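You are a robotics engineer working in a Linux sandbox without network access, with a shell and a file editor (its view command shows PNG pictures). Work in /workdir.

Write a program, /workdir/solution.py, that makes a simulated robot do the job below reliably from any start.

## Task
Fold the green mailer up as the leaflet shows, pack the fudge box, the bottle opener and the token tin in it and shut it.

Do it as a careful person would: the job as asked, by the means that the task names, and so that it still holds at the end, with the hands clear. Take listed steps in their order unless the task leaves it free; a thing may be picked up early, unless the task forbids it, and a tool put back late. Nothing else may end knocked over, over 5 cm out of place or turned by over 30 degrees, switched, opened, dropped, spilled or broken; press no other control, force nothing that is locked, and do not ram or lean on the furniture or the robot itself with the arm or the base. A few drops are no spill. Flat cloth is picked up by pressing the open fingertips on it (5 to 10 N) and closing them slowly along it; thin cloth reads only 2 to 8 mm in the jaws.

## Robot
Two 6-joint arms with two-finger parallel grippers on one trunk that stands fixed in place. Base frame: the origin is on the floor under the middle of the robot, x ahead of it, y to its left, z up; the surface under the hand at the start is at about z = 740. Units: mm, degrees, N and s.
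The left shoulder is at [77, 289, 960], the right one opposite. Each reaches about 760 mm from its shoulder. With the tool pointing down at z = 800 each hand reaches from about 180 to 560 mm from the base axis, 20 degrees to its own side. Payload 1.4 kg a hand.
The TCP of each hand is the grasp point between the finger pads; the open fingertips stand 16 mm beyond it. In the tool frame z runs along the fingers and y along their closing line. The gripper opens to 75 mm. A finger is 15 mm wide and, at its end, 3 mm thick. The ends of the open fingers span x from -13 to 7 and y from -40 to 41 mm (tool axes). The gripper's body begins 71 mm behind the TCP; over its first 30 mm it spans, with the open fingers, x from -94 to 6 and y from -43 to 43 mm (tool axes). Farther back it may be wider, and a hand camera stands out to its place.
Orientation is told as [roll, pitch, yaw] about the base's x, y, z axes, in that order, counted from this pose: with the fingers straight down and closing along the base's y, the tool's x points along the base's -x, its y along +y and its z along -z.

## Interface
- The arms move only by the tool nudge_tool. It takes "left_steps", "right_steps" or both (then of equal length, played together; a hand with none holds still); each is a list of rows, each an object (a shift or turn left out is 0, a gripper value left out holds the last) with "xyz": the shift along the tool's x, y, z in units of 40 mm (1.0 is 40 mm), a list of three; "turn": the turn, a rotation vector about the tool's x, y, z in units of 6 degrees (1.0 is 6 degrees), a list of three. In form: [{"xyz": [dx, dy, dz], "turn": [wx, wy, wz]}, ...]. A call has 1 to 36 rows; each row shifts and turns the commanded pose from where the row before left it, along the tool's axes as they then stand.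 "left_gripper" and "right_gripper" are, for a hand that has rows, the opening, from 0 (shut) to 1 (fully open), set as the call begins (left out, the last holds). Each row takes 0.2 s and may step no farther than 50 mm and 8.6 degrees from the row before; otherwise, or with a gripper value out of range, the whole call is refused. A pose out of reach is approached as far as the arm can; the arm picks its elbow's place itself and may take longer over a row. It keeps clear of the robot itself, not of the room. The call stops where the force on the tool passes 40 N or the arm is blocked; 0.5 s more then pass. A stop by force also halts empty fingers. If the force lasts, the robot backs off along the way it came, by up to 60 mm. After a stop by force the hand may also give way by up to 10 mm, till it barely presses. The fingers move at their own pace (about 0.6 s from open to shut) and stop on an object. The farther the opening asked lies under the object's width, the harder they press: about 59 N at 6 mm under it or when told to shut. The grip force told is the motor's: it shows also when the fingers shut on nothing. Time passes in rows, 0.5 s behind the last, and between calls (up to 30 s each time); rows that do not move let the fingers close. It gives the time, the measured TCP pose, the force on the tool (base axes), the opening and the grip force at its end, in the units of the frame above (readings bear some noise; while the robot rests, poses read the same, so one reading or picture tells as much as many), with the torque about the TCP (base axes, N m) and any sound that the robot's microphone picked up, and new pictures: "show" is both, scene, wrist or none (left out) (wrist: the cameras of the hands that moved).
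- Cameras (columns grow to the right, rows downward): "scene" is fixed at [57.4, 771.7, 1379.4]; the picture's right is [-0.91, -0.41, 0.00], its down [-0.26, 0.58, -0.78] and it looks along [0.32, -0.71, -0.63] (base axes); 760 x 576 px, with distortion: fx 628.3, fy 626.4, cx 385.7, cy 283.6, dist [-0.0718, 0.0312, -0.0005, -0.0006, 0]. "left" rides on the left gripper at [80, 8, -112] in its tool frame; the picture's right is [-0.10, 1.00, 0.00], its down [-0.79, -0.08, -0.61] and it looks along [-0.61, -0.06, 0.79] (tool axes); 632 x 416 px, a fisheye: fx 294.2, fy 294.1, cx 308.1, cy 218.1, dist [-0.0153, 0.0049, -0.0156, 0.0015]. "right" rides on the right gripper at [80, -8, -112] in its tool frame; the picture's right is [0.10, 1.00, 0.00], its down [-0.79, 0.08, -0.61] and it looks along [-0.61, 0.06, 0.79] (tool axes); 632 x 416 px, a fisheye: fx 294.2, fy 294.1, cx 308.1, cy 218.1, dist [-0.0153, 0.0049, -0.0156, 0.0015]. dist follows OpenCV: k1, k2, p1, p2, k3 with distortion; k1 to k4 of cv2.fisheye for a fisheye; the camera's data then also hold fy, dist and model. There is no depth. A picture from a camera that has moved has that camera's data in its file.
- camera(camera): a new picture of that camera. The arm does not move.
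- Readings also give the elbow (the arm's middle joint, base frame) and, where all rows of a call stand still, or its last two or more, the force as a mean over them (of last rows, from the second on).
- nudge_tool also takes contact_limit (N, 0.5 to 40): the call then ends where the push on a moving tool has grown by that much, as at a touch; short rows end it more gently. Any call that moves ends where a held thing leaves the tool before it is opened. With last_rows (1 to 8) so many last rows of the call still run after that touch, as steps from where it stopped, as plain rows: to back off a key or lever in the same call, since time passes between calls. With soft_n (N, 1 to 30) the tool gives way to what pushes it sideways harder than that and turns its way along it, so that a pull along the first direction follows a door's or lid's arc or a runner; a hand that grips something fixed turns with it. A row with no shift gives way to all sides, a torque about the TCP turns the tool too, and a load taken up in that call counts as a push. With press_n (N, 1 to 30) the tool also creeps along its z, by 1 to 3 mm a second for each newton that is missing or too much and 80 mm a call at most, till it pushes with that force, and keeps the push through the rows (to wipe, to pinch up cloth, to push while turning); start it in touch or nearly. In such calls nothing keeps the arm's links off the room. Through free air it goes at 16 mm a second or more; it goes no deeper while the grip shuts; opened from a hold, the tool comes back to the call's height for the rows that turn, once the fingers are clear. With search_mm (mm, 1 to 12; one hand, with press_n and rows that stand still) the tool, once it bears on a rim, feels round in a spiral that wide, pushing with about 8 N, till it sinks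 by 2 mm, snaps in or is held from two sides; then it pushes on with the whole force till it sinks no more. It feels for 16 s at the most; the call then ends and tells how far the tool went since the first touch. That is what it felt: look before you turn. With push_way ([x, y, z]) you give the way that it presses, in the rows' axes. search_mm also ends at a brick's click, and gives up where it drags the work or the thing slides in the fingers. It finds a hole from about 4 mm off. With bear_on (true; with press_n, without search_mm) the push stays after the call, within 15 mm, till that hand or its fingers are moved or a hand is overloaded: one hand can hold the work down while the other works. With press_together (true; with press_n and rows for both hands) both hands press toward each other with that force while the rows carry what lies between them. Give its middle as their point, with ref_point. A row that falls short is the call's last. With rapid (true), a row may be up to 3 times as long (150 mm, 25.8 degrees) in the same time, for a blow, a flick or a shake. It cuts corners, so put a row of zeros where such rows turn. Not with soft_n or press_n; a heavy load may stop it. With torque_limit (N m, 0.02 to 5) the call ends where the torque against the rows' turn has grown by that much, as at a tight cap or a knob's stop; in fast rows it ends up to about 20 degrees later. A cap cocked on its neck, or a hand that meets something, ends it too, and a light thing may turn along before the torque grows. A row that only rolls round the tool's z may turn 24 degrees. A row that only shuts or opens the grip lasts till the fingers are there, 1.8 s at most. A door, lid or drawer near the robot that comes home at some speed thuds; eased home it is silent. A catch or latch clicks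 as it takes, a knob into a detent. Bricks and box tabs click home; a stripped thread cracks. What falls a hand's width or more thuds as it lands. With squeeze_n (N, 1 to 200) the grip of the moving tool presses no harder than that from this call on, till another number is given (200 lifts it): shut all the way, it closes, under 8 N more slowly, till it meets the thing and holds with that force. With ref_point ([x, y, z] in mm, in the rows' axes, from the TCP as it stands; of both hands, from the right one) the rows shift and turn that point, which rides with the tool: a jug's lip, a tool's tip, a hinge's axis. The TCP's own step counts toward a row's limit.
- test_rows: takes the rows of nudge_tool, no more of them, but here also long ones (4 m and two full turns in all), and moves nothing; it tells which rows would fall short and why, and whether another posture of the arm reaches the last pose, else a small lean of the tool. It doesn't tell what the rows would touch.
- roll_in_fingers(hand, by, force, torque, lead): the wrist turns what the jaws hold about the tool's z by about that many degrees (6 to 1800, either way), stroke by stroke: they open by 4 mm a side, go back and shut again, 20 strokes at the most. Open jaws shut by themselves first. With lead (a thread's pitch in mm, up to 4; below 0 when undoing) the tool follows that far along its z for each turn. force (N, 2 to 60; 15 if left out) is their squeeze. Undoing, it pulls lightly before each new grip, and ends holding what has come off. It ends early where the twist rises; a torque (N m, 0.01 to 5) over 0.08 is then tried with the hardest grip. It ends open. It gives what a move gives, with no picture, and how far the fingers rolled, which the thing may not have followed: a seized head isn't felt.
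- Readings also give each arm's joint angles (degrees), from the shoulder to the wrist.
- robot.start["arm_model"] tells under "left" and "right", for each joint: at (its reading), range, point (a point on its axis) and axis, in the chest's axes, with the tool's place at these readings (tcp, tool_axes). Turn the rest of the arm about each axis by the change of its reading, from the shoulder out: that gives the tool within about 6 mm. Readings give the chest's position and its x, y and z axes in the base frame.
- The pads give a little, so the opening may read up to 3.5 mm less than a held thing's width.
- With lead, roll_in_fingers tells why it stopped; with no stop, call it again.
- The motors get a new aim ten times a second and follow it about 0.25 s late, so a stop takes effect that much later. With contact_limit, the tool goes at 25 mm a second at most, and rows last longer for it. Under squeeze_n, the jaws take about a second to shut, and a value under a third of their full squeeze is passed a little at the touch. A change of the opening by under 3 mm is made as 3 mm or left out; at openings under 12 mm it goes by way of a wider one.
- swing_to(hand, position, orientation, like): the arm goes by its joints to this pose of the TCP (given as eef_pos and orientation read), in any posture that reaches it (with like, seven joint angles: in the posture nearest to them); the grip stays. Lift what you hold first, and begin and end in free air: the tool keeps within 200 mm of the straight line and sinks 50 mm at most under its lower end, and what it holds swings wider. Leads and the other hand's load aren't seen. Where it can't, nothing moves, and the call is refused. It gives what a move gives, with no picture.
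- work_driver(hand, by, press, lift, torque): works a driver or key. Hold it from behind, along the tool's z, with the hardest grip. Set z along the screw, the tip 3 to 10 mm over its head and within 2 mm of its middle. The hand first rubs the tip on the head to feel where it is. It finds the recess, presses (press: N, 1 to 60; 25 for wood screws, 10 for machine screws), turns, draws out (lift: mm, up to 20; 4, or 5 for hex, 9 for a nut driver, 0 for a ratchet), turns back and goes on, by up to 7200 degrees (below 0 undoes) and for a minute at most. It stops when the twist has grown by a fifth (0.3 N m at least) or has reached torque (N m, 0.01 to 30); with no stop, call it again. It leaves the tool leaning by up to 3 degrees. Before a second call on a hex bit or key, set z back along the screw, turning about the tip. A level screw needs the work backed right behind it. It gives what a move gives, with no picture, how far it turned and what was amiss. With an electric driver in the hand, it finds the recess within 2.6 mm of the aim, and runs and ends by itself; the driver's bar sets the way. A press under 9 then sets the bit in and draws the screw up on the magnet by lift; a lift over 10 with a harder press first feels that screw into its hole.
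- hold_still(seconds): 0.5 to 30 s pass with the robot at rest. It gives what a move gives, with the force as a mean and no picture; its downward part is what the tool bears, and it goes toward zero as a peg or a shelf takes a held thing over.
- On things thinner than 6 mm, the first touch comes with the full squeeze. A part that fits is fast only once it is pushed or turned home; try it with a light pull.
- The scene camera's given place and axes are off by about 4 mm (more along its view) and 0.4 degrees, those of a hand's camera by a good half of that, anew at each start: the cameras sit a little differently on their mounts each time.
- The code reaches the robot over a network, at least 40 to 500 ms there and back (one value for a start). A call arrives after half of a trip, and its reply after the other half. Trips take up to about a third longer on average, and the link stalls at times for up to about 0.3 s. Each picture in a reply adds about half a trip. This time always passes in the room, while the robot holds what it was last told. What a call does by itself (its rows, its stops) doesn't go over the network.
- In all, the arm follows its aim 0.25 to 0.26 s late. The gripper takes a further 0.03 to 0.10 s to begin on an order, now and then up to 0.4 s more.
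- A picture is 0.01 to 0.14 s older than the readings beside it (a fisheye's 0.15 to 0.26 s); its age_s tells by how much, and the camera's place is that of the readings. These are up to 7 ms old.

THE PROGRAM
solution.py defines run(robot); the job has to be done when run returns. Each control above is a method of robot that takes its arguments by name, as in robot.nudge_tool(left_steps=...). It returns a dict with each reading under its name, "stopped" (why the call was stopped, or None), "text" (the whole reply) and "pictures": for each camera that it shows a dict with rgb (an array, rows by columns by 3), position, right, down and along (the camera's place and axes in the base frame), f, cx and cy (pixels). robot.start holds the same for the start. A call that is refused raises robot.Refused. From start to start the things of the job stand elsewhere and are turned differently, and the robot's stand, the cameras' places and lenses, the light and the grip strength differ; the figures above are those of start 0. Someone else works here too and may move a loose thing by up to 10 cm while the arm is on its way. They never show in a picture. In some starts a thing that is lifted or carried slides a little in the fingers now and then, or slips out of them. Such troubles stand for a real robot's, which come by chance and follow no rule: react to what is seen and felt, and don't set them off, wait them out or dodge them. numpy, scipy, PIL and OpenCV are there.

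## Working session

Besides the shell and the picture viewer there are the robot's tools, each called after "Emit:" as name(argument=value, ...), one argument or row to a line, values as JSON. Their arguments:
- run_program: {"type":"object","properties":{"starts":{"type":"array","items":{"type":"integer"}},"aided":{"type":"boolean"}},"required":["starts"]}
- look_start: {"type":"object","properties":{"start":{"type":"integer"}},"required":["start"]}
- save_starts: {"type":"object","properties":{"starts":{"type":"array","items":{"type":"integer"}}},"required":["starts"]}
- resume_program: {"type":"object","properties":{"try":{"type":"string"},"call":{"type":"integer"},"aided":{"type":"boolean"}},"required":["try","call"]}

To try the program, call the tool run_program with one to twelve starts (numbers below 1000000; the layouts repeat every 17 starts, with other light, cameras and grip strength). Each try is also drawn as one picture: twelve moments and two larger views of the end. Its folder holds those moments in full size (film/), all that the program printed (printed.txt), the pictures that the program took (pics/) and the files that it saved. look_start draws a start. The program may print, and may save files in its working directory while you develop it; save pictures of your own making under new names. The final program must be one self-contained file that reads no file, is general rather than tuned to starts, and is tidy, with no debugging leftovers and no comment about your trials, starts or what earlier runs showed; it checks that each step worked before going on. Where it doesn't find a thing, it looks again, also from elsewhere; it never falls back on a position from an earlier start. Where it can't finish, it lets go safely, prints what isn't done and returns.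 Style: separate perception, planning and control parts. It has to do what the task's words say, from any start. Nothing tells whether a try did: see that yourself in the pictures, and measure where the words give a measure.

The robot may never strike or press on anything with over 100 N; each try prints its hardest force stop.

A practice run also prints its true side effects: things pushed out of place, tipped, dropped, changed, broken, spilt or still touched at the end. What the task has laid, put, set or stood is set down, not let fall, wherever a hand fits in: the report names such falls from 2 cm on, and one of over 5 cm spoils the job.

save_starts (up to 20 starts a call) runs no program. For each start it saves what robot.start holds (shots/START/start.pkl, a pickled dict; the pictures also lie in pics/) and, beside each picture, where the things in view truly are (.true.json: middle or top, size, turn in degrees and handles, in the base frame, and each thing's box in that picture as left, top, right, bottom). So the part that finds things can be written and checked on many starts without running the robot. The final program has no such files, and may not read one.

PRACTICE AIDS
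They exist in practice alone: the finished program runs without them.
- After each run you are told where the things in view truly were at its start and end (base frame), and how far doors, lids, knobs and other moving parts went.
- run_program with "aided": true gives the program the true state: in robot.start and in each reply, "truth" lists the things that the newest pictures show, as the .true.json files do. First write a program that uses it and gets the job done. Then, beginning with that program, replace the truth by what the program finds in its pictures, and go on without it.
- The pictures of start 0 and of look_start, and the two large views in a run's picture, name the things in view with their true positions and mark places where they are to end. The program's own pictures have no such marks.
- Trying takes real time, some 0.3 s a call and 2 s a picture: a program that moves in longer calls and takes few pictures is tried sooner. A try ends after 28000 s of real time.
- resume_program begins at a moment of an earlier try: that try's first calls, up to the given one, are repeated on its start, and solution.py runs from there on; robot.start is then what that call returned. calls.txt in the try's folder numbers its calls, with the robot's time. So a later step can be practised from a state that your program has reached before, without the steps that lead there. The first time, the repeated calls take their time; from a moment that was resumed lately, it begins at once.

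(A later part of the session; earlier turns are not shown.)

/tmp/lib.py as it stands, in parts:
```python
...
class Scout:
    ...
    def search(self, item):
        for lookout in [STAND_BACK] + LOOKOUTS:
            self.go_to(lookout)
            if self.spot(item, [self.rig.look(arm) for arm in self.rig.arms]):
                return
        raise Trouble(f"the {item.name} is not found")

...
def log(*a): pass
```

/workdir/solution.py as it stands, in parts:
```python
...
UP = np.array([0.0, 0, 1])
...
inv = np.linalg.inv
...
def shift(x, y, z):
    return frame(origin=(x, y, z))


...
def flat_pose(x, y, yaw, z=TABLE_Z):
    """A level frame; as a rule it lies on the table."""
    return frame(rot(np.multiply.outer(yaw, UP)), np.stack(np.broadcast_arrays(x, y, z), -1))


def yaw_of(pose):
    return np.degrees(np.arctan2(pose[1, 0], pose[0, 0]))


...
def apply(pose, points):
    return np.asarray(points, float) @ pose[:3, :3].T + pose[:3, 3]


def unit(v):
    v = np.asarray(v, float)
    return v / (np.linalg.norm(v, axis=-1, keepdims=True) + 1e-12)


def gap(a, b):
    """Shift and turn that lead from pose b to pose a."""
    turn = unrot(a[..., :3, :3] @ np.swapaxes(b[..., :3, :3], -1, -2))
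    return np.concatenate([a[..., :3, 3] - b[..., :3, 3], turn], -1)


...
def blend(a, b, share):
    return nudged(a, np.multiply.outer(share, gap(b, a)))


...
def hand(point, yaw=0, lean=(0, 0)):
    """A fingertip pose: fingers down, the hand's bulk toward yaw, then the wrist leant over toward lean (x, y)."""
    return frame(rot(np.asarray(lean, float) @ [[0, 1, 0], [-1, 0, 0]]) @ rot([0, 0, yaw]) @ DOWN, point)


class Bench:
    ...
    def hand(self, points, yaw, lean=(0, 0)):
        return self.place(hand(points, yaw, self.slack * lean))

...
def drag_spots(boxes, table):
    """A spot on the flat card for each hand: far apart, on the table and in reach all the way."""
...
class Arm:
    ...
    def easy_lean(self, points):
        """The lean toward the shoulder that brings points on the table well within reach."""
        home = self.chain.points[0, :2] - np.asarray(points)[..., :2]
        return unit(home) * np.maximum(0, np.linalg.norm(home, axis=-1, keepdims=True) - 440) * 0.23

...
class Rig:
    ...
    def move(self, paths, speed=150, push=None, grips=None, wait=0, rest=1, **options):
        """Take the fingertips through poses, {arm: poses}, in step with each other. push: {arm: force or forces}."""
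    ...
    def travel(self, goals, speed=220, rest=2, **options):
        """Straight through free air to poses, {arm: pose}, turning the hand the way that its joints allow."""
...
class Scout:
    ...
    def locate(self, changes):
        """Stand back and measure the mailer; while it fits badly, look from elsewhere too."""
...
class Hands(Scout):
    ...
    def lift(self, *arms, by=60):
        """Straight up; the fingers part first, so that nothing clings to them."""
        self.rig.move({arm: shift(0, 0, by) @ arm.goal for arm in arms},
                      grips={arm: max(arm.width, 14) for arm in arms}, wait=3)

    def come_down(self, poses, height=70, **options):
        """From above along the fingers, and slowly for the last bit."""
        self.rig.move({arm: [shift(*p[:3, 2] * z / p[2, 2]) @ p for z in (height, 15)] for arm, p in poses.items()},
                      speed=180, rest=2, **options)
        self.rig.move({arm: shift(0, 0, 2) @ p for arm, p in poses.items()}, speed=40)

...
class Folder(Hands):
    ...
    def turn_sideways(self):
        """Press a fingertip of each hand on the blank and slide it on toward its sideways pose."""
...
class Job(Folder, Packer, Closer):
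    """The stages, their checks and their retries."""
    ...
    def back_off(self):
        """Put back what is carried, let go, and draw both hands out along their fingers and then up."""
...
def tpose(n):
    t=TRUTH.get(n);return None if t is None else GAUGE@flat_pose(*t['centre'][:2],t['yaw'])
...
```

```bash
cd /workdir && for s in 215 212; do echo "#### $s"; grep -E "SURVEY" runs/064_start$s/log.txt; grep -B9 -A1 "^STOP.*force" runs/064_start$s/log.txt | cut -c1-250; done
```

```text
#### 215
SURVEY [427.9, 99.1] -110.81 gauge [1.2, -1.3, 0.2] {'near': 248.0, 'far': 748.0, 'right': -608.0, 'left': 720.0}
   ERR [-0.6, -0.6, 0.3] {}
spot [-60.0, 270.0, 2.6]
spot [0.0, -75.0, 2.6]
253.3 slid [-4.1  0.3  0. ] [516.0, 288.7, 743.7] lag [-27.0, 2.2, -1.1] w 0.0 F [13, 11] M=[431.0, 23.0, 741.0, -32.0, 0]
253.3 slid [-0.8 -0.1  0. ] [398.5, -45.1, 745.0] lag [-5.1, -0.9, -2.4] w 0.0 F [13, 11] M=[431.0, 23.0, 741.0, -32.0, 0]
255.2 slid [-5.   0.1  0. ] [444.7, 288.7, 742.8] lag [-17.7, -1.3, -0.2] w 0.0 F [16, 11] M=[425.0, 14.0, 742.0, -20.0, 0]
255.2 slid [-0.8  0.   0. ] [408.9, -63.5, 744.7] lag [-0.1, 1.2, -2.1] w 0.0 F [16, 11] M=[425.0, 14.0, 742.0, -20.0, 0]
      call 256.8 left tip [402.4, 278.8, 742.7] F [-4.3, -0.9, 0.9] 4 push [-11.8, -2.2, -13.0] q [1.0, 36.0, 111.0, 29.0, 78.0, -31.0] lag [2.6, 0.8, 10.5, 4.2, -1.0, 3.0] STOPPED
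      call 256.8 right tip [414.9, -71.3, 745.3] F [3.0, -0.3, 2.1] 4 push [2.7, -2.5, -7.9] q [25.0, 50.0, 86.0, 38.0, 72.0, -2.0] lag [-2.1, 3.4, -0.3, -1.4, 5.0, -3.2] STOPPED
STOP stopped in row 5 (left hand): the force on the tool passed its limit at 40 N (the readings are from after the stop); the commanded pose is now the measured one []
TROUBLE stopped in row 5 (left hand): the force on the tool passed its limit at 40 N (the readings are from after the stop); the commanded pose is now the measured one
#### 212
SURVEY [339.3, 17.8] 34.59 gauge [-5.6, 0.3, 0.6] {'near': 144.0, 'far': 628.0, 'right': -648.0, 'left': 712.0}
262.1 gathered [29.0, -87.8, 3.7] lag [1.0, -1.3, -2.3] w 68.6 F [5, 9] M=[391.0, -3.0, 742.0, 3.0, 0]
      call 264.4 right tip [361.7, -88.0, 742.3] F [-2.7, -2.5, 20.3] 21 push [0.0, 0.0, -18.0] q [34.0, 35.0, 112.0, 20.0, 95.0, 29.0] lag [0.4, 5.6, 1.8, 0.3, 2.3, 0.4] None
      call 270.2 right tip [361.5, -88.4, 742.2] F [-3.5, -3.6, 21.2] 22 push [0.0, 0.0, -18.0] q [34.0, 35.0, 112.0, 21.0, 95.0, 29.0] lag [0.5, 5.4, 2.1, -0.0, 2.3, 0.3] None
270.2 shut [29.3, -87.8, 2.2] lag [0.7, 0.1, -0.8] w 67.5 F [5, 21] M=[391.0, -4.0, 741.0, 3.0, 0]
272.4 tilted [30.5, -81.9, 18.4] lag [-0.5, -2.5, -1.1] w 61.6 F [5, 16] M=[390.0, -2.0, 742.0, 3.0, 0] front=7.7
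274.6 again [30.5, -94.3, 4.0] lag [-0.5, 2.6, -1.4] w 74.5 F [4, 17] M=[390.0, -2.0, 742.0, 3.0, 0] front=7.7
      call 275.5 right tip [361.2, -93.6, 743.7] F [-1.4, -7.0, 20.7] 22 push [0.0, 0.0, -18.0] q [34.0, 36.0, 110.0, 24.0, 96.0, 29.0] lag [1.2, 5.5, 1.6, 0.5, 2.3, 0.8] None
      call 277.4 left tip [371.0, 231.1, 959.6] F [-4.2, 1.4, -1.5] 5 push [0.0, 0.0, 0.0] q [10.0, 21.0, 81.0, 78.0, 87.0, 14.0] lag [0.5, 1.5, -1.5, 1.3, 0.8, 0.7] STOPPED
      call 277.4 right tip [362.2, -89.5, 745.7] F [-2.2, -5.6, 20.8] 22 push [0.0, 0.0, -18.0] q [34.0, 36.0, 110.0, 24.0, 96.0, 30.0] lag [0.9, 5.4, 2.4, -0.1, 2.4, 0.2] STOPPED
STOP stopped in row 1 (right hand): the force on the tool passed its limit at 40 N (the readings are from after the stop); the commanded pose is now the measured one []
TROUBLE stopped in row 1 (right hand): the force on the tool passed its limit at 40 N (the readings are from after the stop); the commanded pose is now the measured one
--
      call 342.4 left tip [366.5, 258.7, 769.4] F [0.6, 3.9, 17.7] 18 push [0.2, -3.0, -18.0] q [25.0, 42.0, 105.0, 44.0, 126.0, 32.0] lag [0.7, 4.3, 1.5, -4.3, -8.1, 2.8] None
344.6 pinched [-1.0, 283.5, 83.5] lag [1.0, -1.8, -0.9] w 74.9 F [5, 2] M=[390.0, -2.0, 742.0, 3.0, 0] front=14.1 tuck flap=21.0
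fit 0.0 [536, 468]
347.4 SEEN [384.5, 2.5] 3.8 tuck:21 cpu 0.3
   ERR [0.1, 0.2, 0.2] {}
== 04 raise the back wall 347.4
      call 356.1 right tip [381.0, -29.6, 742.2] F [-1.7, -4.6, 21.6] 22 push [0.0, 0.0, -18.0] q [20.0, 47.0, 117.0, -12.0, 45.0, 28.0] lag [0.3, 5.2, 1.6, 0.5, 12.9, -3.1] None
      call 357.6 left tip [362.4, 295.0, 747.9] F [-1.4, -0.4, 0.6] 2 push [0.1, -1.0, 0.0] q [-24.0, 52.0, 103.0, 45.0, 37.0, -25.0] lag [2.8, -2.2, 2.5, -4.7, -1.1, 3.4] STOPPED
      call 357.6 right tip [381.5, -28.5, 746.5] F [0.3, -1.2, 3.2] 3 push [-0.1, 1.0, -18.0] q [20.0, 46.0, 117.0, -12.0, 44.0, 28.0] lag [0.7, 5.8, 1.5, 0.2, 13.4, -3.2] STOPPED
STOP stopped in row 4 (left hand): the force on the tool passed its limit at 40 N (the readings are from after the stop); the commanded pose is now the measured one []
TROUBLE stopped in row 4 (left hand): the force on the tool passed its limit at 40 N (the readings are from after the stop); the commanded pose is now the measured one
```

```bash
cd /workdir && cat > share.py <<'E'
import glob,re,sys
for d in sorted(glob.glob('runs/0[2-9]*_start*')):
    try: T=open(d+'/log.txt').read()
    except: continue
    m=re.search(r'SURVEY \[.*?\] (-?[\d.]+)',T)
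    if not m or '== 01' not in T: continue
    pre=T[:T.index('== 01')]
    S=re.findall(r'SEEN \[.*?\] (-?[\d.]+)',pre)
    y=[float(S[-1]) if S else float(m.group(1))]
    part=T[T.index('== 01'):].split('\n== ')[0]
    y+=[float(x) for x in re.findall(r'SEEN \[.*?\] (-?[\d.]+)',part)]
    print(d[5:],[round(v) for v in y],'STOP'*('STOP s' in part))
E
python3 share.py | tail -75
```

```text
048_start36 [176, -135, -96, -58, -8, -3] 
048_start41 [42, 10, 5] 
048_start46 [-67, -38, -7, -4] 
048_start47 [-71, -43, -10, -3] 
049_start52 [-89, -53, -8, -4] 
049_start55 [26, 4] 
049_start59 [34, 30, 25, 22, 18, 16, 14, 13, 12] 
049_start60 [-126, -90, -52, -8, -3] 
050_start56 [-97, -62, -9, -3] 
050_start61 [-110, -70, -44, -20, -6] 
050_start62 [-111, -70, -49, -24, -8, -4] 
050_start76 [35, 14, 7, 4] 
051_start19 [176, -134, -99, -60, -8, -4] 
051_start20 [-123, -78, -50, -11, -5] 
051_start23 [-71, -43, -8, -3] 
051_start34 [64, 45, 31, 18, 12, 9, 6, 6] 
052_start18 [-89, -56, -14, -5] STOP
052_start31 [109, 77, 58, 6, 5] STOP
052_start32 [-84, -47, -8, -4] 
052_start38 [26, 5] 
053_start85 [64, 45, 26, 12, 6] 
053_start87 [176, -139, -109, -68, -49, -22, -7, -4] 
053_start88 [-123, -76, -45, -9, -5] 
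053_start90 [-98, -83, -51, -10, -4] STOP
054_start102 [65, 42, 10, 4] 
054_start91 [-71, -44, -11, -4] 
054_start92 [42, 13, 6, 6, 5] 
054_start93 [35, 11, 6, 4] 
055_start103 [-89, -56, -19, -6, -3] 
055_start106 [26, 4] 
055_start114 [-67, -41, -9, -6] 
055_start119 [65, 43, 25, 14, 9, 6] 
056_start111 [-126, -90, -53, -9, -4] 
056_start112 [-110, -71, -40, -9, -2] 
056_start113 [-111, -67, -39, -12, -5] 
056_start118 [-93, -52, -8, -4] 
064_start212 [35, 16, 8, 4] 
064_start214 [-110, -70, -41, -22, -5] 
064_start215 [-111, -68, -39, -15, -6] STOP
064_start218 [109, 78, 48, 34, 26, 20, 15, 12, 9] 
```

```bash
cd /workdir && grep -n -A14 "^def hand" src/*.py | cut -d- -f3- | head -30; cat x/dragtest.py; ls runs/064_start218/*.pkl; grep -c . runs/064_start218/calls.txt
```

```text
src/a_geom.py:116:def hand(point, yaw=0, lean=(0, 0)):
    """A fingertip pose: fingers down, the hand's bulk toward yaw, then the wrist leant over toward lean (x, y)."""
    return frame(rot(np.asarray(lean, float) @ [[0, 1, 0], [-1, 0, 0]]) @ rot([0, 0, yaw]) @ DOWN, point)


class Bench:
    """The mailer's frame; with side -1 it is mirrored, so that one plan serves both ends."""

    def __init__(self, box, side=1, slack=1.0):
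        self.frame = box @ np.diag([side, 1.0, 1, 1])
        self.slack = np.array([slack, 1])   # the share of each lean that is used
        self.flip = np.diag([1, side, 1.0, 1])

    def place(self, poses):
        return self.frame @ np.asarray(poses) @ self.flip
_run=run
def run(robot):
    global JOB,GAUGE
    robot=Spy(robot);job=Job(Rig(robot));rig=job.rig;JOB=job
    if DRY: robot.sync(rig)
    job.survey();M=tpose('green mailer')
    if M is not None: GAUGE=job.box@inv(M)
    log('SURVEY',job.box[:2,3],yaw_of(job.box),'gauge',gap(GAUGE,np.eye(4))[[0,1,5]],job.table.__dict__)
    for it in job.items: note_item(it)
    for item in job.items[1:]:
        arm=job.arm_at(item.side);obstacles=panel_edges(job.box,job.angles)
        others=np.vstack([i.footprint() for i in job.items if i is not item]+[obstacles[:,:2]])
        for k in range(1):
            spot=free_spot(item,arm,job.table,work_zone(job.box,job.table),others)
            if np.linalg.norm(spot-item.pose[:2,3])<60: break
            log('== drag',item.name,item.pose[:2,3],yaw_of(item.pose),'to',spot)
            try: job.drag_item(arm,item,plan_drag(arm,item,spot,obstacles))
            except Trouble as e: log('TROUBLE',e);job.back_off()
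            log('== now',item.pose[:2,3],yaw_of(item.pose),TRUTH.get(item.name,{}).get('centre'))
            job.locate({})
runs/064_start218/00_clear_the_space.pkl
runs/064_start218/01_turn_the_blank.pkl
runs/064_start218/views.pkl
198
```

```bash
cd /workdir && cat > x/sliptest.py <<'E'
def slide(self, goal_yaw, yawL=-30, leanL=(0,12), yawR=30, leanR=(0,-20), pm=13, pp=5, speed=70, width=0, fr=0.55):
    rig=self.rig;start=self.box
    boxes=blend(self.box,flat_pose(415,0,goal_yaw),np.linspace(0,1,7))
    ways={}
    for arm,spot,yaw,lean in zip(rig.arms,drag_spots(boxes,self.table),(yawL,yawR),(leanL,leanR)):
        track=np.array([apply(box,spot) for box in boxes]);ways[arm]=hand(track,yaw,arm.easy_lean(track)+lean)
    rig.travel({arm: shift(0, 0, 70) @ way[0] for arm, way in ways.items()}, grips=dict.fromkeys(ways, width), rest=0)
    self.come_down({arm: way[0] for arm, way in ways.items()},40)
    reach = {arm: np.linalg.norm(way[-1, :3, 3] - way[0, :3, 3]) for arm, way in ways.items()}
    press = {arm: pp + (pm-pp) * reach[arm] / max(reach.values()) for arm in ways}
    rig.press({arm: -press[arm] * UP for arm in ways})
    trim = {arm: np.zeros(3) for arm in ways}
    p0={a:a.pose for a in ways}
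    pushes = {arm: press[arm] * (fr * unit(np.diff(way[:, :3, 3], axis=0)) - UP) for arm, way in ways.items()}
    for part in ([0, 1], [2, 3], [4, 5], [5]):
        rig.move({arm: way[1:][part] for arm, way in ways.items()},speed=speed, push={arm: pushes[arm][part] + trim[arm] for arm in ways})
        for arm in ways: trim[arm] = np.clip(trim[arm] + 0.15 * gap(arm.goal, arm.pose)[:3] * [1, 1, 0], -5, 5)
    p1={a:a.pose for a in ways};F=[a.force for a in ways]
    rig.move({arm: shift(0, 0, 6) @ arm.pose for arm in ways}, speed=40)
    self.lift(*ways)
    TRUTH.update({t['name']:t for t in rig.reply.get('truth',[])});self.box=tpose('green mailer')
    slips=[(apply(inv(self.box),p1[a][:3,3])-apply(inv(start),p0[a][:3,3]))[:2] for a in ways]
    log('RES',round(yaw_of(start)),'->',round(yaw_of(self.box)),'aim',goal_yaw,'share',(yaw_of(self.box)-yaw_of(start))/(goal_yaw-yaw_of(start)),'slip',*slips,'F',*F)
VARIANTS=eval(open('/workdir/x/variants.txt').read())
def _ach(self,stage):
    for _ in range(5):
        if yaw_of(self.box)<35: break
        self.turn_sideways();self.locate({})
    for v in VARIANTS:
        log('VAR',v)
        try:
            slide(self,0,**v)
            if yaw_of(self.box)<20: slide(self,30)
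        except Trouble as e: log('TROUBLE',e);self.back_off();self.locate({})
Job.achieve=_ach
E
cat > x/variants.txt <<'E'
[dict(),dict(leanL=(0,0)),dict(leanL=(-20,0)),dict(leanL=(15,0)),dict(leanL=(0,25)),dict(leanL=(0,-15)),dict(yawL=40,leanL=(0,12)),dict(yawL=0,leanL=(0,15)),dict(yawL=0,leanL=(-15,0)),dict(pm=20),dict(pp=1),dict(speed=25),dict(speed=150),dict(width=30,leanL=(0,0)),dict(pm=8,pp=2),dict()]
E
./mk 64:218 1 1 free nodry; cat x/sliptest.py >> solution.py
```

```text
resume 064_start218 call 84 t 180.6 180.6 01_turn_the_blank.pkl
```

Emit:
resume_program(
  try="064_start218",
  call=84,
  aided=true,
)

```text
start 218: the program ran to its end; ended at 825 s after 362 calls; force stops 0; side effects: none; picture: runs/065_start218/film.png
truly, at the start (base frame, mm): green mailer middle [497.0, 50.0, 741.0], turned 108.0 degrees; fudge box middle [325.0, 502.0, 748.0], turned 54.0 degrees; green mailer inside top [493.0, 49.0, 743.0], turned 108.0 degrees; bottle opener middle [376.0, -274.0, 748.0], turned -70.0 degrees; token tin middle [330.0, -409.0, 748.0], turned -48.0 degrees; green mailer left lid wing middle [361.0, -111.0, 741.0], turned to 0.0 degrees (shut 90.0, open 0.0); green mailer tuck flap middle [246.0, -33.0, 741.0], turned to -0.0 degrees (shut 90.0, open 0.0); green mailer lid middle [327.0, -6.0, 741.0], turned to -0.0 degrees (shut 90.0, open 0.0); green mailer left back ear middle [450.0, -93.0, 741.0], turned to 0.0 degrees (shut 90.0, open 0.0); green mailer back wall middle [411.0, 22.0, 741.0], turned to -0.0 degrees (shut 90.0, open 0.0); green mailer right lid wing middle [292.0, 99.0, 741.0], turned to 0.0 degrees (shut 90.0, open 0.0); green mailer left outer wall middle [538.0, -74.0, 741.0], turned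 to -0.0 degrees (shut 90.0, open 0.0); green mailer left wall top middle [549.0, -107.0, 741.0], turned to 0.0 degrees (shut 90.0, open 0.0); green mailer right inner wall middle [435.0, 239.0, 741.0], turned to 0.0 degrees (shut 90.0, open 0.0); green mailer left inner wall middle [559.0, -139.0, 741.0], turned to 0.0 degrees (shut 90.0, open 0.0); green mailer right wall top middle [446.0, 207.0, 741.0], turned to 0.0 degrees (shut 90.0, open 0.0)
truly, at the end (base frame, mm): green mailer middle [401.0, -9.0, 742.0], turned 22.0 degrees; fudge box middle [325.0, 502.0, 748.0], turned 54.0 degrees; green mailer inside top [400.0, -5.0, 743.0], turned 22.0 degrees; bottle opener middle [395.0, -523.0, 748.0], turned -77.0 degrees; token tin middle [330.0, -409.0, 748.0], turned -48.0 degrees; green mailer front wall middle [434.0, -93.0, 742.0], turned to 0.0 degrees (shut 90.0, open 0.0); green mailer tuck flap middle [304.0, 237.0, 741.0], turned to 0.0 degrees (shut 90.0, open 0.0); green mailer lid middle [335.0, 158.0, 742.0], turned to -0.0 degrees (shut 90.0, open 0.0); green mailer right front ear middle [547.0, -47.0, 742.0], turned to 0.7 degrees (shut 90.0, open 0.0); green mailer right lid wing middle [437.0, 199.0, 742.0], turned to 0.5 degrees (shut 90.0, open 0.0); green mailer left front ear middle [321.0, -136.0, 742.0], turned to 0.2 degrees (shut 90.0, open 0.0); green mailer right outer wall middle [522.0, 39.0, 742.0], turned to 0.1 degrees (shut 90.0, open 0.0); green mailer left lid wing middle [232.0, 118.0, 742.0], turned to 0.3 degrees (shut 90.0, open 0.0); green mailer left outer wall middle [280.0, -57.0, 742.0], turned to 0.0 degrees (shut 90.0, open 0.0); green mailer back wall middle [368.0, 75.0, 742.0], turned to -0.0 degrees (shut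 90.0, open 0.0); green mailer right wall top middle [554.0, 52.0, 742.0], turned to -0.0 degrees (shut 90.0, open 0.0)
truly, parts that move: green mailer left lid wing turns from 90 (shut) to 0 (open) degrees: 0 at the start, 0 to 0.4 on the way, 0.3 at the end; green mailer tuck flap turns from 90 (shut) to 0 (open) degrees: -0 at the start, -0 to 0.2 on the way, 0 at the end; green mailer lid turns from 90 (shut) to 0 (open) degrees: -0 at the start, -0.1 to -0 on the way, -0 at the end; green mailer left back ear turns from 90 (shut) to 0 (open) degrees: 0 at the start, 0 to 0.1 on the way, 0.1 at the end; green mailer back wall turns from 90 (shut) to 0 (open) degrees: -0 at the start, -0.1 to 0.1 on the way, -0 at the end; green mailer right lid wing turns from 90 (shut) to 0 (open) degrees: 0 at the start, -0.1 to 0.6 on the way, 0.5 at the end; green mailer left outer wall turns from 90 (shut) to 0 (open) degrees: -0 at the start, -0.1 to 0.2 on the way, 0 at the end; green mailer left wall top turns from 90 (shut) to 0 (open) degrees: 0 at the start, -0.8 to 0.8 on the way, 0 at the end
done 825
```

```bash
cd /workdir; grep -E "^(VAR|RES|TROUBLE|FAILED)" runs/065*/log.txt | cut -c1-200
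```

```text
VAR {}
RES 13 -> 10 aim 0 share 0.26 slip [27.5, 12.4] [-10.6, 1.5] F [-6.5, 0.1, 6.9] [8.0, -1.3, 15.5]
RES 10 -> 19 aim 30 share 0.44 slip [-26.2, -5.8] [3.8, 1.8] F [10.7, 6.9, 17.5] [2.7, -4.0, 8.3]
VAR {'leanL': [0, 0]}
RES 19 -> 12 aim 0 share 0.38 slip [49.1, 2.4] [-6.4, 1.8] F [-7.6, -0.2, 6.1] [7.3, 0.4, 10.7]
RES 12 -> 21 aim 30 share 0.49 slip [-12.0, -3.0] [5.6, 1.5] F [10.5, 5.6, 17.1] [-2.3, -1.9, 7.8]
VAR {'leanL': [-20, 0]}
RES 21 -> 11 aim 0 share 0.48 slip [81.6, -13.5] [-6.8, 3.3] F [-2.2, 0.0, 3.2] [7.5, -0.3, 10.7]
RES 11 -> 19 aim 30 share 0.41 slip [-18.1, -2.6] [9.0, 3.3] F [9.8, 6.4, 17.1] [-4.9, -4.1, 6.8]
VAR {'leanL': [15, 0]}
RES 19 -> 13 aim 0 share 0.32 slip [56.7, 3.9] [-6.0, 2.7] F [-7.5, 1.5, 6.4] [8.9, -0.9, 10.0]
RES 13 -> 19 aim 30 share 0.35 slip [-16.4, -2.0] [6.5, 2.5] F [9.8, 7.1, 16.1] [-4.2, -2.9, 8.4]
VAR {'leanL': [0, 25]}
RES 19 -> 11 aim 0 share 0.43 slip [55.3, 5.0] [-5.3, 2.8] F [-8.2, 0.4, 9.1] [8.4, -2.3, 10.4]
RES 11 -> 19 aim 30 share 0.41 slip [-14.0, -3.5] [5.6, 0.6] F [9.9, 6.4, 17.3] [-4.3, -3.5, 8.2]
VAR {'leanL': [0, -15]}
RES 19 -> 10 aim 0 share 0.48 slip [44.2, 1.3] [-4.3, 2.3] F [-8.2, 0.2, 6.2] [7.2, -2.5, 8.8]
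RES 10 -> 21 aim 30 share 0.54 slip [-11.0, -2.9] [13.5, 3.7] F [9.9, 6.0, 17.7] [-4.4, -3.2, 6.1]
VAR {'yawL': 40, 'leanL': [0, 12]}
RES 21 -> 10 aim 0 share 0.53 slip [54.3, 1.1] [-5.0, 1.7] F [-8.6, -0.4, 8.8] [7.5, -1.3, 8.9]
RES 10 -> 20 aim 30 share 0.49 slip [-12.9, -3.8] [18.7, 3.1] F [8.7, 5.4, 20.2] [-3.5, -4.4, 7.7]
VAR {'yawL': 0, 'leanL': [0, 15]}
RES 20 -> 11 aim 0 share 0.46 slip [53.8, 0.2] [-4.7, 1.5] F [-9.2, -0.4, 7.1] [7.8, -1.1, 8.9]
RES 11 -> 20 aim 30 share 0.46 slip [-15.2, -2.1] [15.4, 6.5] F [7.2, 6.0, 16.2] [-7.9, -3.1, 3.6]
VAR {'yawL': 0, 'leanL': [-15, 0]}
RES 20 -> 14 aim 0 share 0.31 slip [63.9, 4.4] [-6.5, 5.3] F [-8.5, 2.4, 11.2] [9.0, -3.1, 10.2]
RES 14 -> 20 aim 30 share 0.37 slip [-13.8, -4.4] [2.3, 1.3] F [10.6, 6.0, 15.9] [-4.2, -3.3, 6.8]
VAR {'pm': 20}
RES 20 -> 12 aim 0 share 0.41 slip [61.0, 1.0] [-3.4, 2.3] F [-8.6, 0.7, 9.9] [8.4, -1.4, 11.8]
RES 12 -> 21 aim 30 share 0.49 slip [-10.8, -3.4] [19.4, 3.8] F [8.4, 6.6, 17.8] [-6.2, -2.9, 3.7]
VAR {'pp': 1}
RES 21 -> 11 aim 0 share 0.48 slip [51.7, 1.3] [-3.0, 0.4] F [-8.8, 0.2, 7.9] [7.8, -0.3, 5.4]
RES 11 -> 20 aim 30 share 0.46 slip [-19.2, -1.2] [14.7, 5.4] F [10.2, 5.8, 17.0] [-8.9, -3.6, 5.7]
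VAR {'speed': 25}
RES 20 -> 13 aim 0 share 0.36 slip [64.7, 1.3] [-3.0, 2.1] F [-6.6, 0.5, 7.4] [7.9, -1.9, 9.3]
RES 13 -> 20 aim 30 share 0.4 slip [-19.2, -0.2] [5.3, 4.5] F [10.3, 6.1, 16.4] [-2.1, -1.7, 6.9]
VAR {'speed': 150}
RES 20 -> 12 aim 0 share 0.41 slip [53.4, 2.6] [-4.0, 2.1] F [-8.2, -0.7, 7.5] [9.4, -2.2, 9.3]
RES 12 -> 20 aim 30 share 0.44 slip [-14.7, -3.9] [11.5, 3.3] F [9.8, 6.6, 16.3] [-3.6, -2.3, 7.9]
VAR {'width': 30, 'leanL': [0, 0]}
RES 20 -> 15 aim 0 share 0.25 slip [68.7, -2.9] [-5.2, 2.4] F [-8.3, 1.9, 5.6] [7.6, -3.7, 12.2]
RES 15 -> 21 aim 30 share 0.39 slip [-17.7, -2.2] [3.2, 3.0] F [10.4, 7.0, 16.8] [-5.1, -4.4, 8.3]
VAR {'pm': 8, 'pp': 2}
RES 21 -> 12 aim 0 share 0.44 slip [63.2, -0.4] [-4.4, 0.9] F [-7.2, -0.4, 5.3] [6.2, -1.4, 6.2]
RES 12 -> 21 aim 30 share 0.49 slip [-12.7, -1.6] [12.0, 4.9] F [10.2, 5.0, 15.3] [-8.9, -4.4, 7.8]
VAR {}
RES 21 -> 13 aim 0 share 0.39 slip [72.0, -1.5] [-3.6, 2.5] F [-7.5, -0.9, 7.5] [9.4, -2.3, 9.7]
RES 13 -> 23 aim 30 share 0.58 slip [-12.2, -0.3] [11.5, 1.6] F [9.3, 4.7, 16.0] [-8.6, -4.0, 7.0]
```

```bash
cd /workdir && sed -n '/^== 04/,$p' runs/064_start212/log.txt | grep -vE "^fit|^\[" | cut -c1-260 | head -60; echo; sed -n '/^== 04/,$p' runs/064_start215/log.txt | grep -vE "^fit|^\[|call" | cut -c1-200 | head -30;  sed -n '/^== 04/,$p' runs/064_start214/log.txt | grep -vE "^fit|^\[|call" | cut -c1-200 | head -30
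```

```text
== 04 raise the back wall 347.4
      call 356.1 right tip [381.0, -29.6, 742.2] F [-1.7, -4.6, 21.6] 22 push [0.0, 0.0, -18.0] q [20.0, 47.0, 117.0, -12.0, 45.0, 28.0] lag [0.3, 5.2, 1.6, 0.5, 12.9, -3.1] None
      call 357.6 left tip [362.4, 295.0, 747.9] F [-1.4, -0.4, 0.6] 2 push [0.1, -1.0, 0.0] q [-24.0, 52.0, 103.0, 45.0, 37.0, -25.0] lag [2.8, -2.2, 2.5, -4.7, -1.1, 3.4] STOPPED
      call 357.6 right tip [381.5, -28.5, 746.5] F [0.3, -1.2, 3.2] 3 push [-0.1, 1.0, -18.0] q [20.0, 46.0, 117.0, -12.0, 44.0, 28.0] lag [0.7, 5.8, 1.5, 0.2, 13.4, -3.2] STOPPED
STOP stopped in row 4 (left hand): the force on the tool passed its limit at 40 N (the readings are from after the stop); the commanded pose is now the measured one []
TROUBLE stopped in row 4 (left hand): the force on the tool passed its limit at 40 N (the readings are from after the stop); the commanded pose is now the measured one
371.8 SEEN [386.9, 0.7] 4.1 back:2 lid:-3 tuck:25 Lbe:-0 Rbe:-1 cpu 0.3
   ERR [-0.5, 0.4, -0.5] {'tuck': [25, 22]}
      call 380.5 right tip [382.9, -31.9, 742.1] F [-2.3, -4.7, 22.0] 23 push [0.0, 0.0, -18.0] q [20.0, 47.0, 116.0, -11.0, 45.0, 27.0] lag [0.3, 5.2, 1.7, 0.4, 13.0, -3.0] None
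      call 382.5 right tip [382.8, -31.6, 741.6] F [-2.9, -6.0, 22.8] 24 push [-0.1, 1.0, -18.0] q [20.0, 47.0, 116.0, -12.0, 44.0, 27.0] lag [0.6, 5.3, 1.5, 0.4, 12.8, -3.1] None
382.5 under [2.1, 280.8, 4.3] lag [-2.1, 1.2, 0.7] w 0.0 F [6, 23] M=[393.0, -4.0, 741.0, 4.0, 0] front=14.1 tuck flap=22.3
      call 386.6 right tip [383.1, -31.6, 741.5] F [-2.7, -4.5, 21.8] 22 push [0.0, 0.0, -18.0] q [19.0, 47.0, 116.0, -12.0, 44.0, 27.0] lag [0.4, 5.3, 1.5, 0.7, 13.3, -3.2] None
386.6 raised [-0.9, 168.1, 185.5] lag [0.9, -3.5, 3.0] w 0.0 F [3, 22] M=[393.0, -3.0, 741.0, 4.0, 0] back=44.3 front=14.1 lid=13.6 tuck flap=31.3
      call 389.4 right tip [382.8, -30.9, 741.9] F [-4.5, -8.9, 22.3] 24 push [-0.3, 4.0, -18.0] q [20.0, 47.0, 116.0, -12.0, 44.0, 27.0] lag [1.3, 5.1, 1.2, 0.5, 11.5, -2.6] None
389.4 slid [2.0, 87.9, 73.6] lag [-2.0, 1.0, -7.2] w 0.0 F [5, 24] M=[393.0, -3.0, 741.0, 4.0, 0] back=61.8 front=14.1 lid=40.1 tuck flap=22.5
      call 391.3 right tip [382.4, -30.3, 742.4] F [-4.2, -10.4, 22.8] 25 push [-0.5, 7.0, -18.0] q [20.0, 47.0, 116.0, -12.0, 44.0, 27.0] lag [2.0, 5.0, 0.9, 0.5, 10.0, -2.3] None
391.3 pushed [7.5, 15.5, 44.3] lag [-7.5, 6.6, -6.1] w 0.0 F [14, 25] L back ear=-3.4 M=[393.0, -3.0, 741.0, 4.0, 0] R back ear=-3.4 back=137.1 front=14.1 lid=8.6 tuck flap=18.0
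      call 393.1 right tip [382.4, -30.0, 742.4] F [-3.3, -9.6, 19.8] 22 push [-0.6, 7.8, -18.0] q [20.0, 47.0, 116.0, -12.0, 44.0, 27.0] lag [2.2, 4.9, 0.9, 0.6, 9.7, -2.2] None
393.1 drive 0.0 0.0 [7.0, 9.6, 39.1] lag [-7.0, 6.2, -6.9] w 0.0 F [9, 22] L back ear=-21.3 M=[393.0, -3.0, 741.0, 4.0, 0] R back ear=-21.3 back=144.7 front=14.1 lid=-2.1 tuck flap=17.3
      call 394.3 left tip [379.3, 7.5, 773.8] F [-7.7, 8.2, 18.6] 22 push [1.3, -8.0, -14.3] q [25.0, 40.0, 111.0, 3.0, 53.0, 40.0] lag [1.4, 4.6, 0.8, -2.8, 8.7, -0.3] None
      call 394.3 right tip [382.3, -29.9, 742.4] F [-3.6, -12.1, 21.5] 25 push [-1.3, 8.0, -18.0] q [20.0, 47.0, 116.0, -12.0, 44.0, 27.0] lag [2.3, 5.0, 1.1, 0.6, 9.2, -2.1] None
394.3 drive 0.8 -0.7 [7.1, 7.3, 33.8] lag [-7.1, 5.5, -6.3] w 0.0 F [21, 24] L back ear=-32.7 M=[393.0, -3.0, 741.0, 4.0, 0] R back ear=-32.7 back=149.0 front=14.1 lid=-8.7 tuck flap=17.3
      call 395.4 left tip [380.0, 3.2, 763.2] F [-4.7, 5.8, 17.4] 19 push [2.0, -7.7, -18.0] q [26.0, 42.0, 111.0, 2.0, 53.0, 41.0] lag [0.9, 4.6, 1.4, -1.5, 11.6, -1.4] None
      call 395.4 right tip [382.2, -29.8, 742.5] F [-0.4, -10.5, 19.5] 22 push [-2.0, 7.7, -18.0] q [20.0, 47.0, 116.0, -12.0, 44.0, 27.0] lag [2.4, 5.1, 1.3, 0.8, 9.0, -2.1] None
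395.4 drive 1.9 -1.4 [6.8, 2.9, 23.2] lag [-6.8, 7.4, -0.6] w 0.0 F [18, 22] L back ear=-72.0 M=[393.0, -3.0, 741.0, 4.0, 0] R back ear=-72.0 back=159.8 front=14.1 lid=-25.2 tuck flap=17.3
      call 396.6 right tip [382.2, -29.7, 742.4] F [2.3, -10.9, 20.4] 23 push [-2.6, 7.3, -18.0] q [20.0, 47.0, 116.0, -12.0, 44.0, 27.0] lag [2.4, 5.2, 1.4, 1.4, 8.9, -2.2] None
396.6 drive 1.0 -2.1 [6.3, 3.0, 23.0] lag [-6.3, 7.4, -0.4] w 0.0 F [16, 23] L back ear=-74.8 M=[393.0, -3.0, 741.0, 4.0, 0] R back ear=-74.8 back=160.3 front=14.1 lid=-25.9 tuck flap=17.3
      call 397.7 right tip [382.0, -29.8, 742.3] F [-1.7, -9.7, 21.3] 23 push [-3.2, 6.9, -18.0] q [20.0, 47.0, 116.0, -12.0, 44.0, 27.0] lag [2.5, 5.3, 1.5, 1.6, 8.8, -2.2] None
397.7 drive -0.1 -2.7 [6.0, 2.6, 23.2] lag [-6.0, 7.7, -0.6] w 0.0 F [16, 23] L back ear=-75.2 M=[393.0, -3.0, 741.0, 4.0, 0] R back ear=-75.2 back=160.3 front=14.1 lid=-26.0 tuck flap=17.3
      call 398.9 right tip [382.0, -29.7, 742.4] F [0.5, -9.8, 20.4] 23 push [-3.5, 6.4, -18.0] q [20.0, 47.0, 116.0, -13.0, 44.0, 27.0] lag [2.4, 5.4, 1.6, 1.8, 8.9, -2.3] None
398.9 drive -1.1 -3.0 [6.1, 2.6, 23.1] lag [-6.1, 7.7, -0.6] w 0.0 F [16, 22] L back ear=-75.6 M=[393.0, -3.0, 741.0, 4.0, 0] R back ear=-75.6 back=160.4 front=14.1 lid=-26.1 tuck flap=17.3
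      call 401.9 right tip [383.3, -31.3, 741.7] F [-2.3, -5.3, 21.3] 22 push [0.0, 0.0, -18.0] q [19.0, 47.0, 116.0, -12.0, 44.0, 27.0] lag [0.5, 5.1, 1.4, 1.3, 13.8, -3.3] None
401.9 pushed [0.1, 80.4, 46.5] lag [-0.1, 0.6, 2.1] w 0.0 F [1, 22] L back ear=-40.8 M=[393.0, -3.0, 741.0, 4.0, 0] R back ear=-40.8 back=95.1 front=14.1
404.7 holder up [17.5, -67.5, 24.9] lag [-0.9, 0.2, 4.5] w 14.0 F [3, 5] L back ear=-40.8 M=[384.0, -45.0, 757.0, 5.0, 7] R back ear=-40.8 R front ear=1.5 R outer=3.1 back=93.4 front=14.1
406.3 holder off [13.7, -135.3, 77.5] lag [2.8, 3.0, 1.9] w 14.0 F [3, 2] L back ear=-40.7 M=[403.0, -90.0, 741.0, 3.0, 0] R front ear=1.3 back=90.0 front=13.9 tuck flap=17.3
409.5 SEEN [397.3, -86.1] 3.7 back:90 lid:-1 tuck:18 Lbe:-40 Rbe:-40 cpu 0.2
   ERR [-1.1, -0.6, 0.1] {}
== 99 end 409.5

== 04 raise the back wall 372.9
382.7 under [2.1, 280.9, 3.1] lag [-2.1, 1.1, 1.9] w 0.0 F [8, 23] M=[423.0, -7.0, 741.0, -6.0, 0] front=19.9 tuck flap=19.0
386.5 raised [-0.4, 171.3, 182.5] lag [0.3, -6.7, 5.9] w 0.0 F [7, 23] M=[423.0, -7.0, 741.0, -6.0, 0] back=46.0 front=19.9 lid=12.7 tuck flap=26.5
389.1 slid [-0.1, 84.4, 78.1] lag [0.1, 4.5, -11.7] w 0.0 F [4, 22] M=[423.0, -7.0, 741.0, -6.0, 0] back=67.4 front=19.9 lid=35.0 tuck flap=20.5
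391.0 pushed [7.7, 16.5, 45.7] lag [-7.7, 5.5, -7.5] w 0.0 F [12, 24] L back ear=-3.4 M=[423.0, -7.0, 741.0, -6.0, 0] R back ear=-3.4 back=137.1 front=19.9 lid=8.0 tuck flap=18.9
392.6 drive 0.0 0.0 [6.7, 10.1, 39.5] lag [-6.7, 5.7, -7.3] w 0.0 F [11, 23] L back ear=-23.0 M=[423.0, -7.0, 741.0, -6.0, 0] R back ear=-23.0 back=145.4 front=19.9 lid=-4.2 tuck flap=18.2
393.6 drive 1.0 -0.7 [7.6, 8.3, 34.2] lag [-7.6, 4.5, -6.7] w 0.0 F [19, 24] L back ear=-34.8 M=[423.0, -7.0, 741.0, -6.0, 0] R back ear=-34.8 back=149.5 front=19.9 lid=-10.3 tuck flap=17.4
394.6 drive 2.5 -1.4 [7.0, 3.5, 23.3] lag [-7.0, 6.8, -0.8] w 0.0 F [20, 22] L back ear=-74.5 M=[423.0, -7.0, 741.0, -6.0, 0] R back ear=-74.5 back=160.4 front=19.9 lid=-26.7 tuck flap=16.3
395.7 drive 1.7 -2.1 [6.8, 3.6, 23.1] lag [-6.8, 6.7, -0.5] w 0.0 F [18, 24] L back ear=-76.1 M=[423.0, -7.0, 741.0, -6.0, 0] R back ear=-76.1 back=160.7 front=19.9 lid=-27.0 tuck flap=16.2
396.7 drive 0.8 -2.8 [6.9, 4.0, 22.6] lag [-6.9, 6.3, -0.1] w 0.0 F [19, 24] L back ear=-76.5 M=[423.0, -7.0, 741.0, -6.0, 0] R back ear=-76.5 back=160.7 front=19.9 lid=-27.0 tuck flap=16.2
397.7 drive -0.1 -3.0 [6.8, 4.1, 22.8] lag [-6.8, 6.3, -0.3] w 0.0 F [18, 22] L back ear=-76.7 M=[423.0, -7.0, 741.0, -6.0, 0] R back ear=-76.7 back=160.7 front=19.9 lid=-27.0 tuck flap=16.2
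400.3 pushed [-0.4, 81.4, 48.4] lag [0.4, -0.4, 0.2] w 0.0 F [4, 21] L back ear=-41.1 M=[423.0, -7.0, 741.0, -6.0, 0] R back ear=-41.1 back=94.3 front=19.9
402.9 holder up [19.3, -68.8, 26.2] lag [0.8, 1.6, 2.6] w 14.1 F [6, 5] L back ear=-41.0 M=[407.0, -51.0, 741.0, -7.0, 0] R back ear=-41.1 back=89.7 front=19.9
404.4 holder off [20.1, -136.3, 76.8] lag [0.0, 4.1, 2.0] w 14.1 F [6, 3] L back ear=-41.0 M=[407.0, -51.0, 741.0, -7.0, 0] R back ear=-41.1 back=89.7 front=19.9
407.5 SEEN [407.0, -51.6] -6.7 back:91 lid:-4 tuck:19 Lbe:-43 Rbe:-43 cpu 0.2
   ERR [-1.3, -0.7, 0.1] {'lid': [-4, 0]}
== 99 end 407.5
== 04 raise the back wall 306.9
316.7 under [0.5, 286.0, 4.3] lag [-0.5, -4.0, 0.7] w 0.0 F [8, 21] M=[432.0, -1.0, 741.0, -5.0, 0] front=18.8 tuck flap=12.5
320.7 raised [-1.5, 172.2, 183.2] lag [1.5, -7.5, 5.3] w 0.0 F [8, 22] M=[432.0, -1.0, 741.0, -5.0, 0] back=46.1 front=18.8 lid=13.0 tuck flap=19.3
323.4 slid [3.1, 85.9, 73.8] lag [-3.1, 3.0, -7.4] w 0.0 F [4, 20] M=[432.0, -1.0, 741.0, -5.0, 0] back=67.7 front=18.8 lid=20.3 tuck flap=13.3
325.5 pushed [4.9, 16.0, 43.0] lag [-4.9, 6.1, -4.8] w 0.0 F [12, 19] L back ear=-4.5 M=[432.0, -1.0, 741.0, -5.0, 0] R back ear=-4.5 back=137.6 front=18.7 lid=6.6 tuck flap=13.3
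327.2 drive 0.0 0.0 [4.5, 11.0, 38.6] lag [-4.5, 4.8, -6.5] w 0.0 F [11, 20] L back ear=-19.8 M=[432.0, -1.0, 741.0, -5.0, 0] R back ear=-19.8 back=144.1 front=18.7 lid=-3.3 tuck flap=13.3
328.3 drive 1.0 -0.4 [4.9, 9.0, 33.1] lag [-4.9, 3.8, -5.6] w 0.0 F [20, 20] L back ear=-30.1 M=[432.0, -1.0, 741.0, -5.0, 0] R back ear=-30.1 back=148.2 front=18.7 lid=-9.6 tuck flap=13.3
329.4 drive 2.2 -0.9 [4.7, 4.7, 22.7] lag [-4.7, 5.6, -0.2] w 0.0 F [19, 19] L back ear=-68.0 M=[432.0, -1.0, 741.0, -5.0, 0] R back ear=-68.0 back=159.0 front=18.7 lid=-25.8 tuck flap=11.8
330.6 drive 1.3 -1.4 [4.6, 4.3, 21.9] lag [-4.6, 6.0, 0.6] w 0.0 F [20, 21] L back ear=-74.1 M=[432.0, -1.0, 741.0, -5.0, 0] R back ear=-74.1 back=160.0 front=18.7 lid=-27.5 tuck flap=11.8
331.8 drive 0.1 -1.9 [4.3, 4.4, 22.0] lag [-4.3, 5.9, 0.5] w 0.0 F [18, 19] L back ear=-74.5 M=[432.0, -1.0, 741.0, -5.0, 0] R back ear=-74.5 back=160.1 front=18.7 lid=-27.5 tuck flap=11.8
332.9 drive -1.0 -2.3 [4.2, 4.5, 22.2] lag [-4.2, 5.9, 0.3] w 0.0 F [19, 21] L back ear=-74.7 M=[432.0, -1.0, 741.0, -5.0, 0] R back ear=-74.7 back=160.1 front=18.7 lid=-27.6 tuck flap=11.8
335.7 pushed [-2.4, 80.9, 49.1] lag [2.4, 0.1, -0.4] w 0.0 F [6, 20] L back ear=-40.1 M=[432.0, -1.0, 741.0, -5.0, 0] R back ear=-40.1 back=93.4 front=18.6 lid=-5.4
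338.4 holder up [20.3, -66.5, 25.7] lag [-0.2, -0.7, 3.2] w 14.0 F [6, 5] L back ear=-40.1 M=[429.0, -4.0, 741.0, -5.0, 0] R back ear=-40.1 back=92.2 front=20.3 lid=-5.4
340.1 holder off [17.1, -132.5, 76.7] lag [3.0, 0.3, 2.1] w 14.0 F [7, 3] L back ear=-40.1 M=[429.0, -4.0, 741.0, -5.0, 0] R back ear=-40.1 back=92.2 front=20.3 lid=-5.4 tuck flap=11.8
343.2 SEEN [423.5, -3.2] -4.8 back:94 lid:-8 tuck:12 Lbe:-41 Rbe:-40 cpu 0.2
   ERR [-1.1, 1.0, 0.6] {}
== 99 end 343.2
```

```bash
cd /workdir && cat src/b_kin.py | head -120; sed -n 176,182p runs/064_start212/calls.txt; ls runs/064_start212/film
```

```text
# ======================================================================
# Model: the arm's kinematics, and how the true hand differs from its reading
# ======================================================================

JOINTS = [0, 1, 3, 4, 5, 6]
STIFFNESS = np.radians([80, 80, 80, 40, 10, 10])           # N m per degree
FRICTION_LAG = np.array([0.3, 1.25, 0.9, 0.7, 0.7, 0.55])  # degrees
BACKLASH = 0.14
MIDDLE_POSTURE = np.array([0.0, 40, 90, 50, 90, 0])
# joint zeros (6), base shift and turn (6), tool shift and turn (6), sag of joints 2 to 5 (4)
ERROR_SPREAD = np.array([1, 1, 1, 4, 1, 1, 15, 15, 8, 1, 1.5, 1, 2, 2, 2, .3, .3, .3, .05, .08, .3, .5])
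ERROR_MEAN = np.concatenate([np.zeros(18), [0.03, 0.03, 0.5, 0.8]])


class Chain:
    """Forward and inverse kinematics of one arm; all methods take batches."""

    def __init__(self, model, chest):
        self.at = np.array(model["at"])[JOINTS]
        self.limits = np.array(model["range"])[JOINTS]
        self.points = np.array(model["point"])[JOINTS] + chest
        self.axes = unit(np.array(model["axis"])[JOINTS])
        axes = Rotation.from_matrix(np.array(model["tool_axes"]).T).as_matrix()
        self.tool = frame(axes, np.array(model["tcp"]) + chest)

    def links(self, q):
        """The tool's pose, and a point and the axis of each joint."""
        turns = rot((q - self.at)[..., None] * self.axes)
        moves = frame(turns, self.points - (turns @ self.points[..., None])[..., 0])
        pose, points, axes = frame(origin=np.zeros(q.shape[:-1] + (3,))), [], []
        for i in range(6):
            points.append(pose[..., :3, :3] @ self.points[i] + pose[..., :3, 3])
            axes.append(pose[..., :3, :3] @ self.axes[i])
            pose = pose @ moves[..., i, :, :]
        return pose @ self.tool, np.stack(points, -2), np.stack(axes, -2)

    def read_pose(self, q):
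        return self.links(q)[0]

    def jacobian(self, q, tool_point=(0, 0, 0)):
        """Shift (mm) and turn (degrees) per degree of each joint."""
        pose, points, axes = self.links(q)
        at = pose[..., :3, :3] @ np.asarray(tool_point, float) + pose[..., :3, 3]
        return np.swapaxes(np.concatenate([np.radians(np.cross(axes, at[..., None, :] - points)), axes], -1), -1, -2)

    def weight_torque(self, q):
        pose, points, axes = self.links(q)
        hand = pose[..., :3, :3] @ np.array([-43.0, 0, -110]) + pose[..., :3, 3]
        masses = [(points[..., 1:3, :].mean(-2), 1.3, 1), (points[..., 2:4, :].mean(-2), 1.0, 2),
                  (points[..., 4, :], 0.4, 3), (hand, 1.0, 5)]
        return sum((np.cross(c[..., None, :] - points, [0, 0, -9.81e-3 * kg]) * axes).sum(-1) * (np.arange(6) <= last)
                   for c, kg, last in masses)

    def true_pose(self, q, errors):
        sag = self.weight_torque(q) * np.insert(errors[..., 18:22], [0, 4], 0, -1)
        base = frame(origin=errors[..., 6:9]) @ turn_about(self.points[0], errors[..., 9:12])
        return base @ self.read_pose(q + errors[..., :6] + sag) @ frame(rot(errors[..., 15:18]), errors[..., 12:15])

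    def solve(self, poses, q, errors=None):
        """Joint angles for the poses (true ones, given errors), and by how much each is missed; the place counts most."""
        q = np.broadcast_to(q, poses.shape[:-2] + (6,)).copy()
        scale = np.repeat([1, 0.6], 3)
        low, high = self.limits[:, 0] + 2, self.limits[:, 1] - 2
        for _ in range(40):
            miss = gap(poses, self.read_pose(q) if errors is None else self.true_pose(q, errors)) * scale
            if np.abs(miss).max() < 0.01:
                break
            j = self.jacobian(q) * scale[:, None]
            pull = miss[..., None, :] @ j
            j = j * ~((q[..., None, :] <= low) & (pull < 0) | (q[..., None, :] >= high) & (pull > 0))
            jt = np.swapaxes(j, -1, -2)
            step = np.linalg.solve(jt @ j + 0.002 * np.eye(6), jt @ miss[..., None])[..., 0]
            step /= np.maximum(1, np.abs(step).max(-1, keepdims=True) / 25)
            q = np.clip(q + step, low, high)
        return q, np.linalg.norm(miss, axis=-1)
176 312.6 s nudge_tool
177 312.8 s camera
178 313.2 s camera
179 316.1 s nudge_tool
180 317.3 s nudge_tool
181 318.5 s nudge_tool
182 319.7 s nudge_tool
00_0s.png
01_24s.png
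02_44s.png
03_71s.png
04_98s.png
05_123s.png
06_147s.png
07_187s.png
08_234s.png
09_293s.png
10_345s.png
11_410s.png
```

```bash
cd /workdir && cat > cling.py <<'E'
import glob,re,numpy as np
for d in sorted(glob.glob('runs/0[4-9]*_start*')):
    try: L=open(d+'/log.txt').read().split('\n')
    except: continue
    prev=None
    for l in L:
        m=re.search(r'^([\d.]+) (.*?) \[(.*?)\].*M=\[(.*?)\]',l)
        if not m: continue
        M=np.array(eval('['+m.group(4)+']'))
        if m.group(2)=='holder up': up=(M-prev,pz);p0=prev
        if m.group(2)=='holder off': print(d[5:],'up',up[0][:3],'off',(M-p0)[:3],re.search(r'front=([\d.]+)',l).group(1))
        prev=M;pz=m.group(3)
E
python3 cling.py | tail -50
```

```text
050_start56 up [ 0. -1.  0.] off [ 0. -1.  0.] 19.6
050_start61 up [-2. -1.  0.] off [-2. -1.  0.] 17.5
050_start62 up [ 0. -1.  0.] off [ 0. -1.  0.] 20.1
050_start76 up [ 0. -7. 16.] off [ 10. -53.   0.] 18.7
051_start19 up [-15. -46.   1.] off [-15. -46.   0.] 13.3
051_start20 up [-4. -3.  0.] off [-4. -3.  0.] 20.6
051_start23 up [-13. -44.  14.] off [-14. -52.   0.] 16.6
051_start34 up [-10. -42.  14.] off [  8. -72.   0.] 15.8
052_start18 up [-4. -5.  0.] off [-4. -5.  0.] 17.9
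052_start31 up [ -9. -40.   0.] off [ -9. -40.   0.] 19.1
052_start32 up [-1. -1.  0.] off [-1. -1.  0.] 14.0
052_start38 up [-1.  0.  0.] off [-1.  0.  0.] 14.1
053_start85 up [ -5. -39.  17.] off [  4. -63.   0.] 16.3
053_start87 up [-15. -46.   0.] off [-15. -46.   0.] 12.0
053_start88 up [-4. -5.  0.] off [-4. -5.  0.] 20.4
053_start90 up [-20. -48.   1.] off [-20. -48.   1.] 12.8
054_start102 up [ -7. -41.  17.] off [  0. -58.   0.] 18.5
054_start91 up [-12. -46.   0.] off [-12. -46.   0.] 12.8
054_start92 up [-12. -40.   1.] off [-12. -40.   1.] 13.4
054_start93 up [ -8. -41.  17.] off [ 13. -87.   0.] 17.8
055_start103 up [-4. -5.  0.] off [-4. -5.  0.] 21.3
055_start106 up [ 0. -1.  0.] off [ 0. -1.  0.] 14.2
055_start114 up [-2. -4.  0.] off [-2. -4.  0.] 17.1
055_start119 up [ -3. -43.  17.] off [  4. -67.   0.] 12.9
056_start111 up [-3. -3.  0.] off [-3. -3.  0.] 20.4
056_start112 up [-16. -41.  14.] off [-17. -45.   0.] 19.5
056_start113 up [-14. -41.   0.] off [-14. -41.   0.] 19.6
056_start118 up [-17. -46.  15.] off [-16. -78.   0.] 19.0
064_start212 up [ -9. -42.  16.] off [ 10. -87.   0.] 13.9
064_start214 up [-3. -3.  0.] off [-3. -3.  0.] 20.3
064_start215 up [-16. -44.   0.] off [-16. -44.   0.] 19.9
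```

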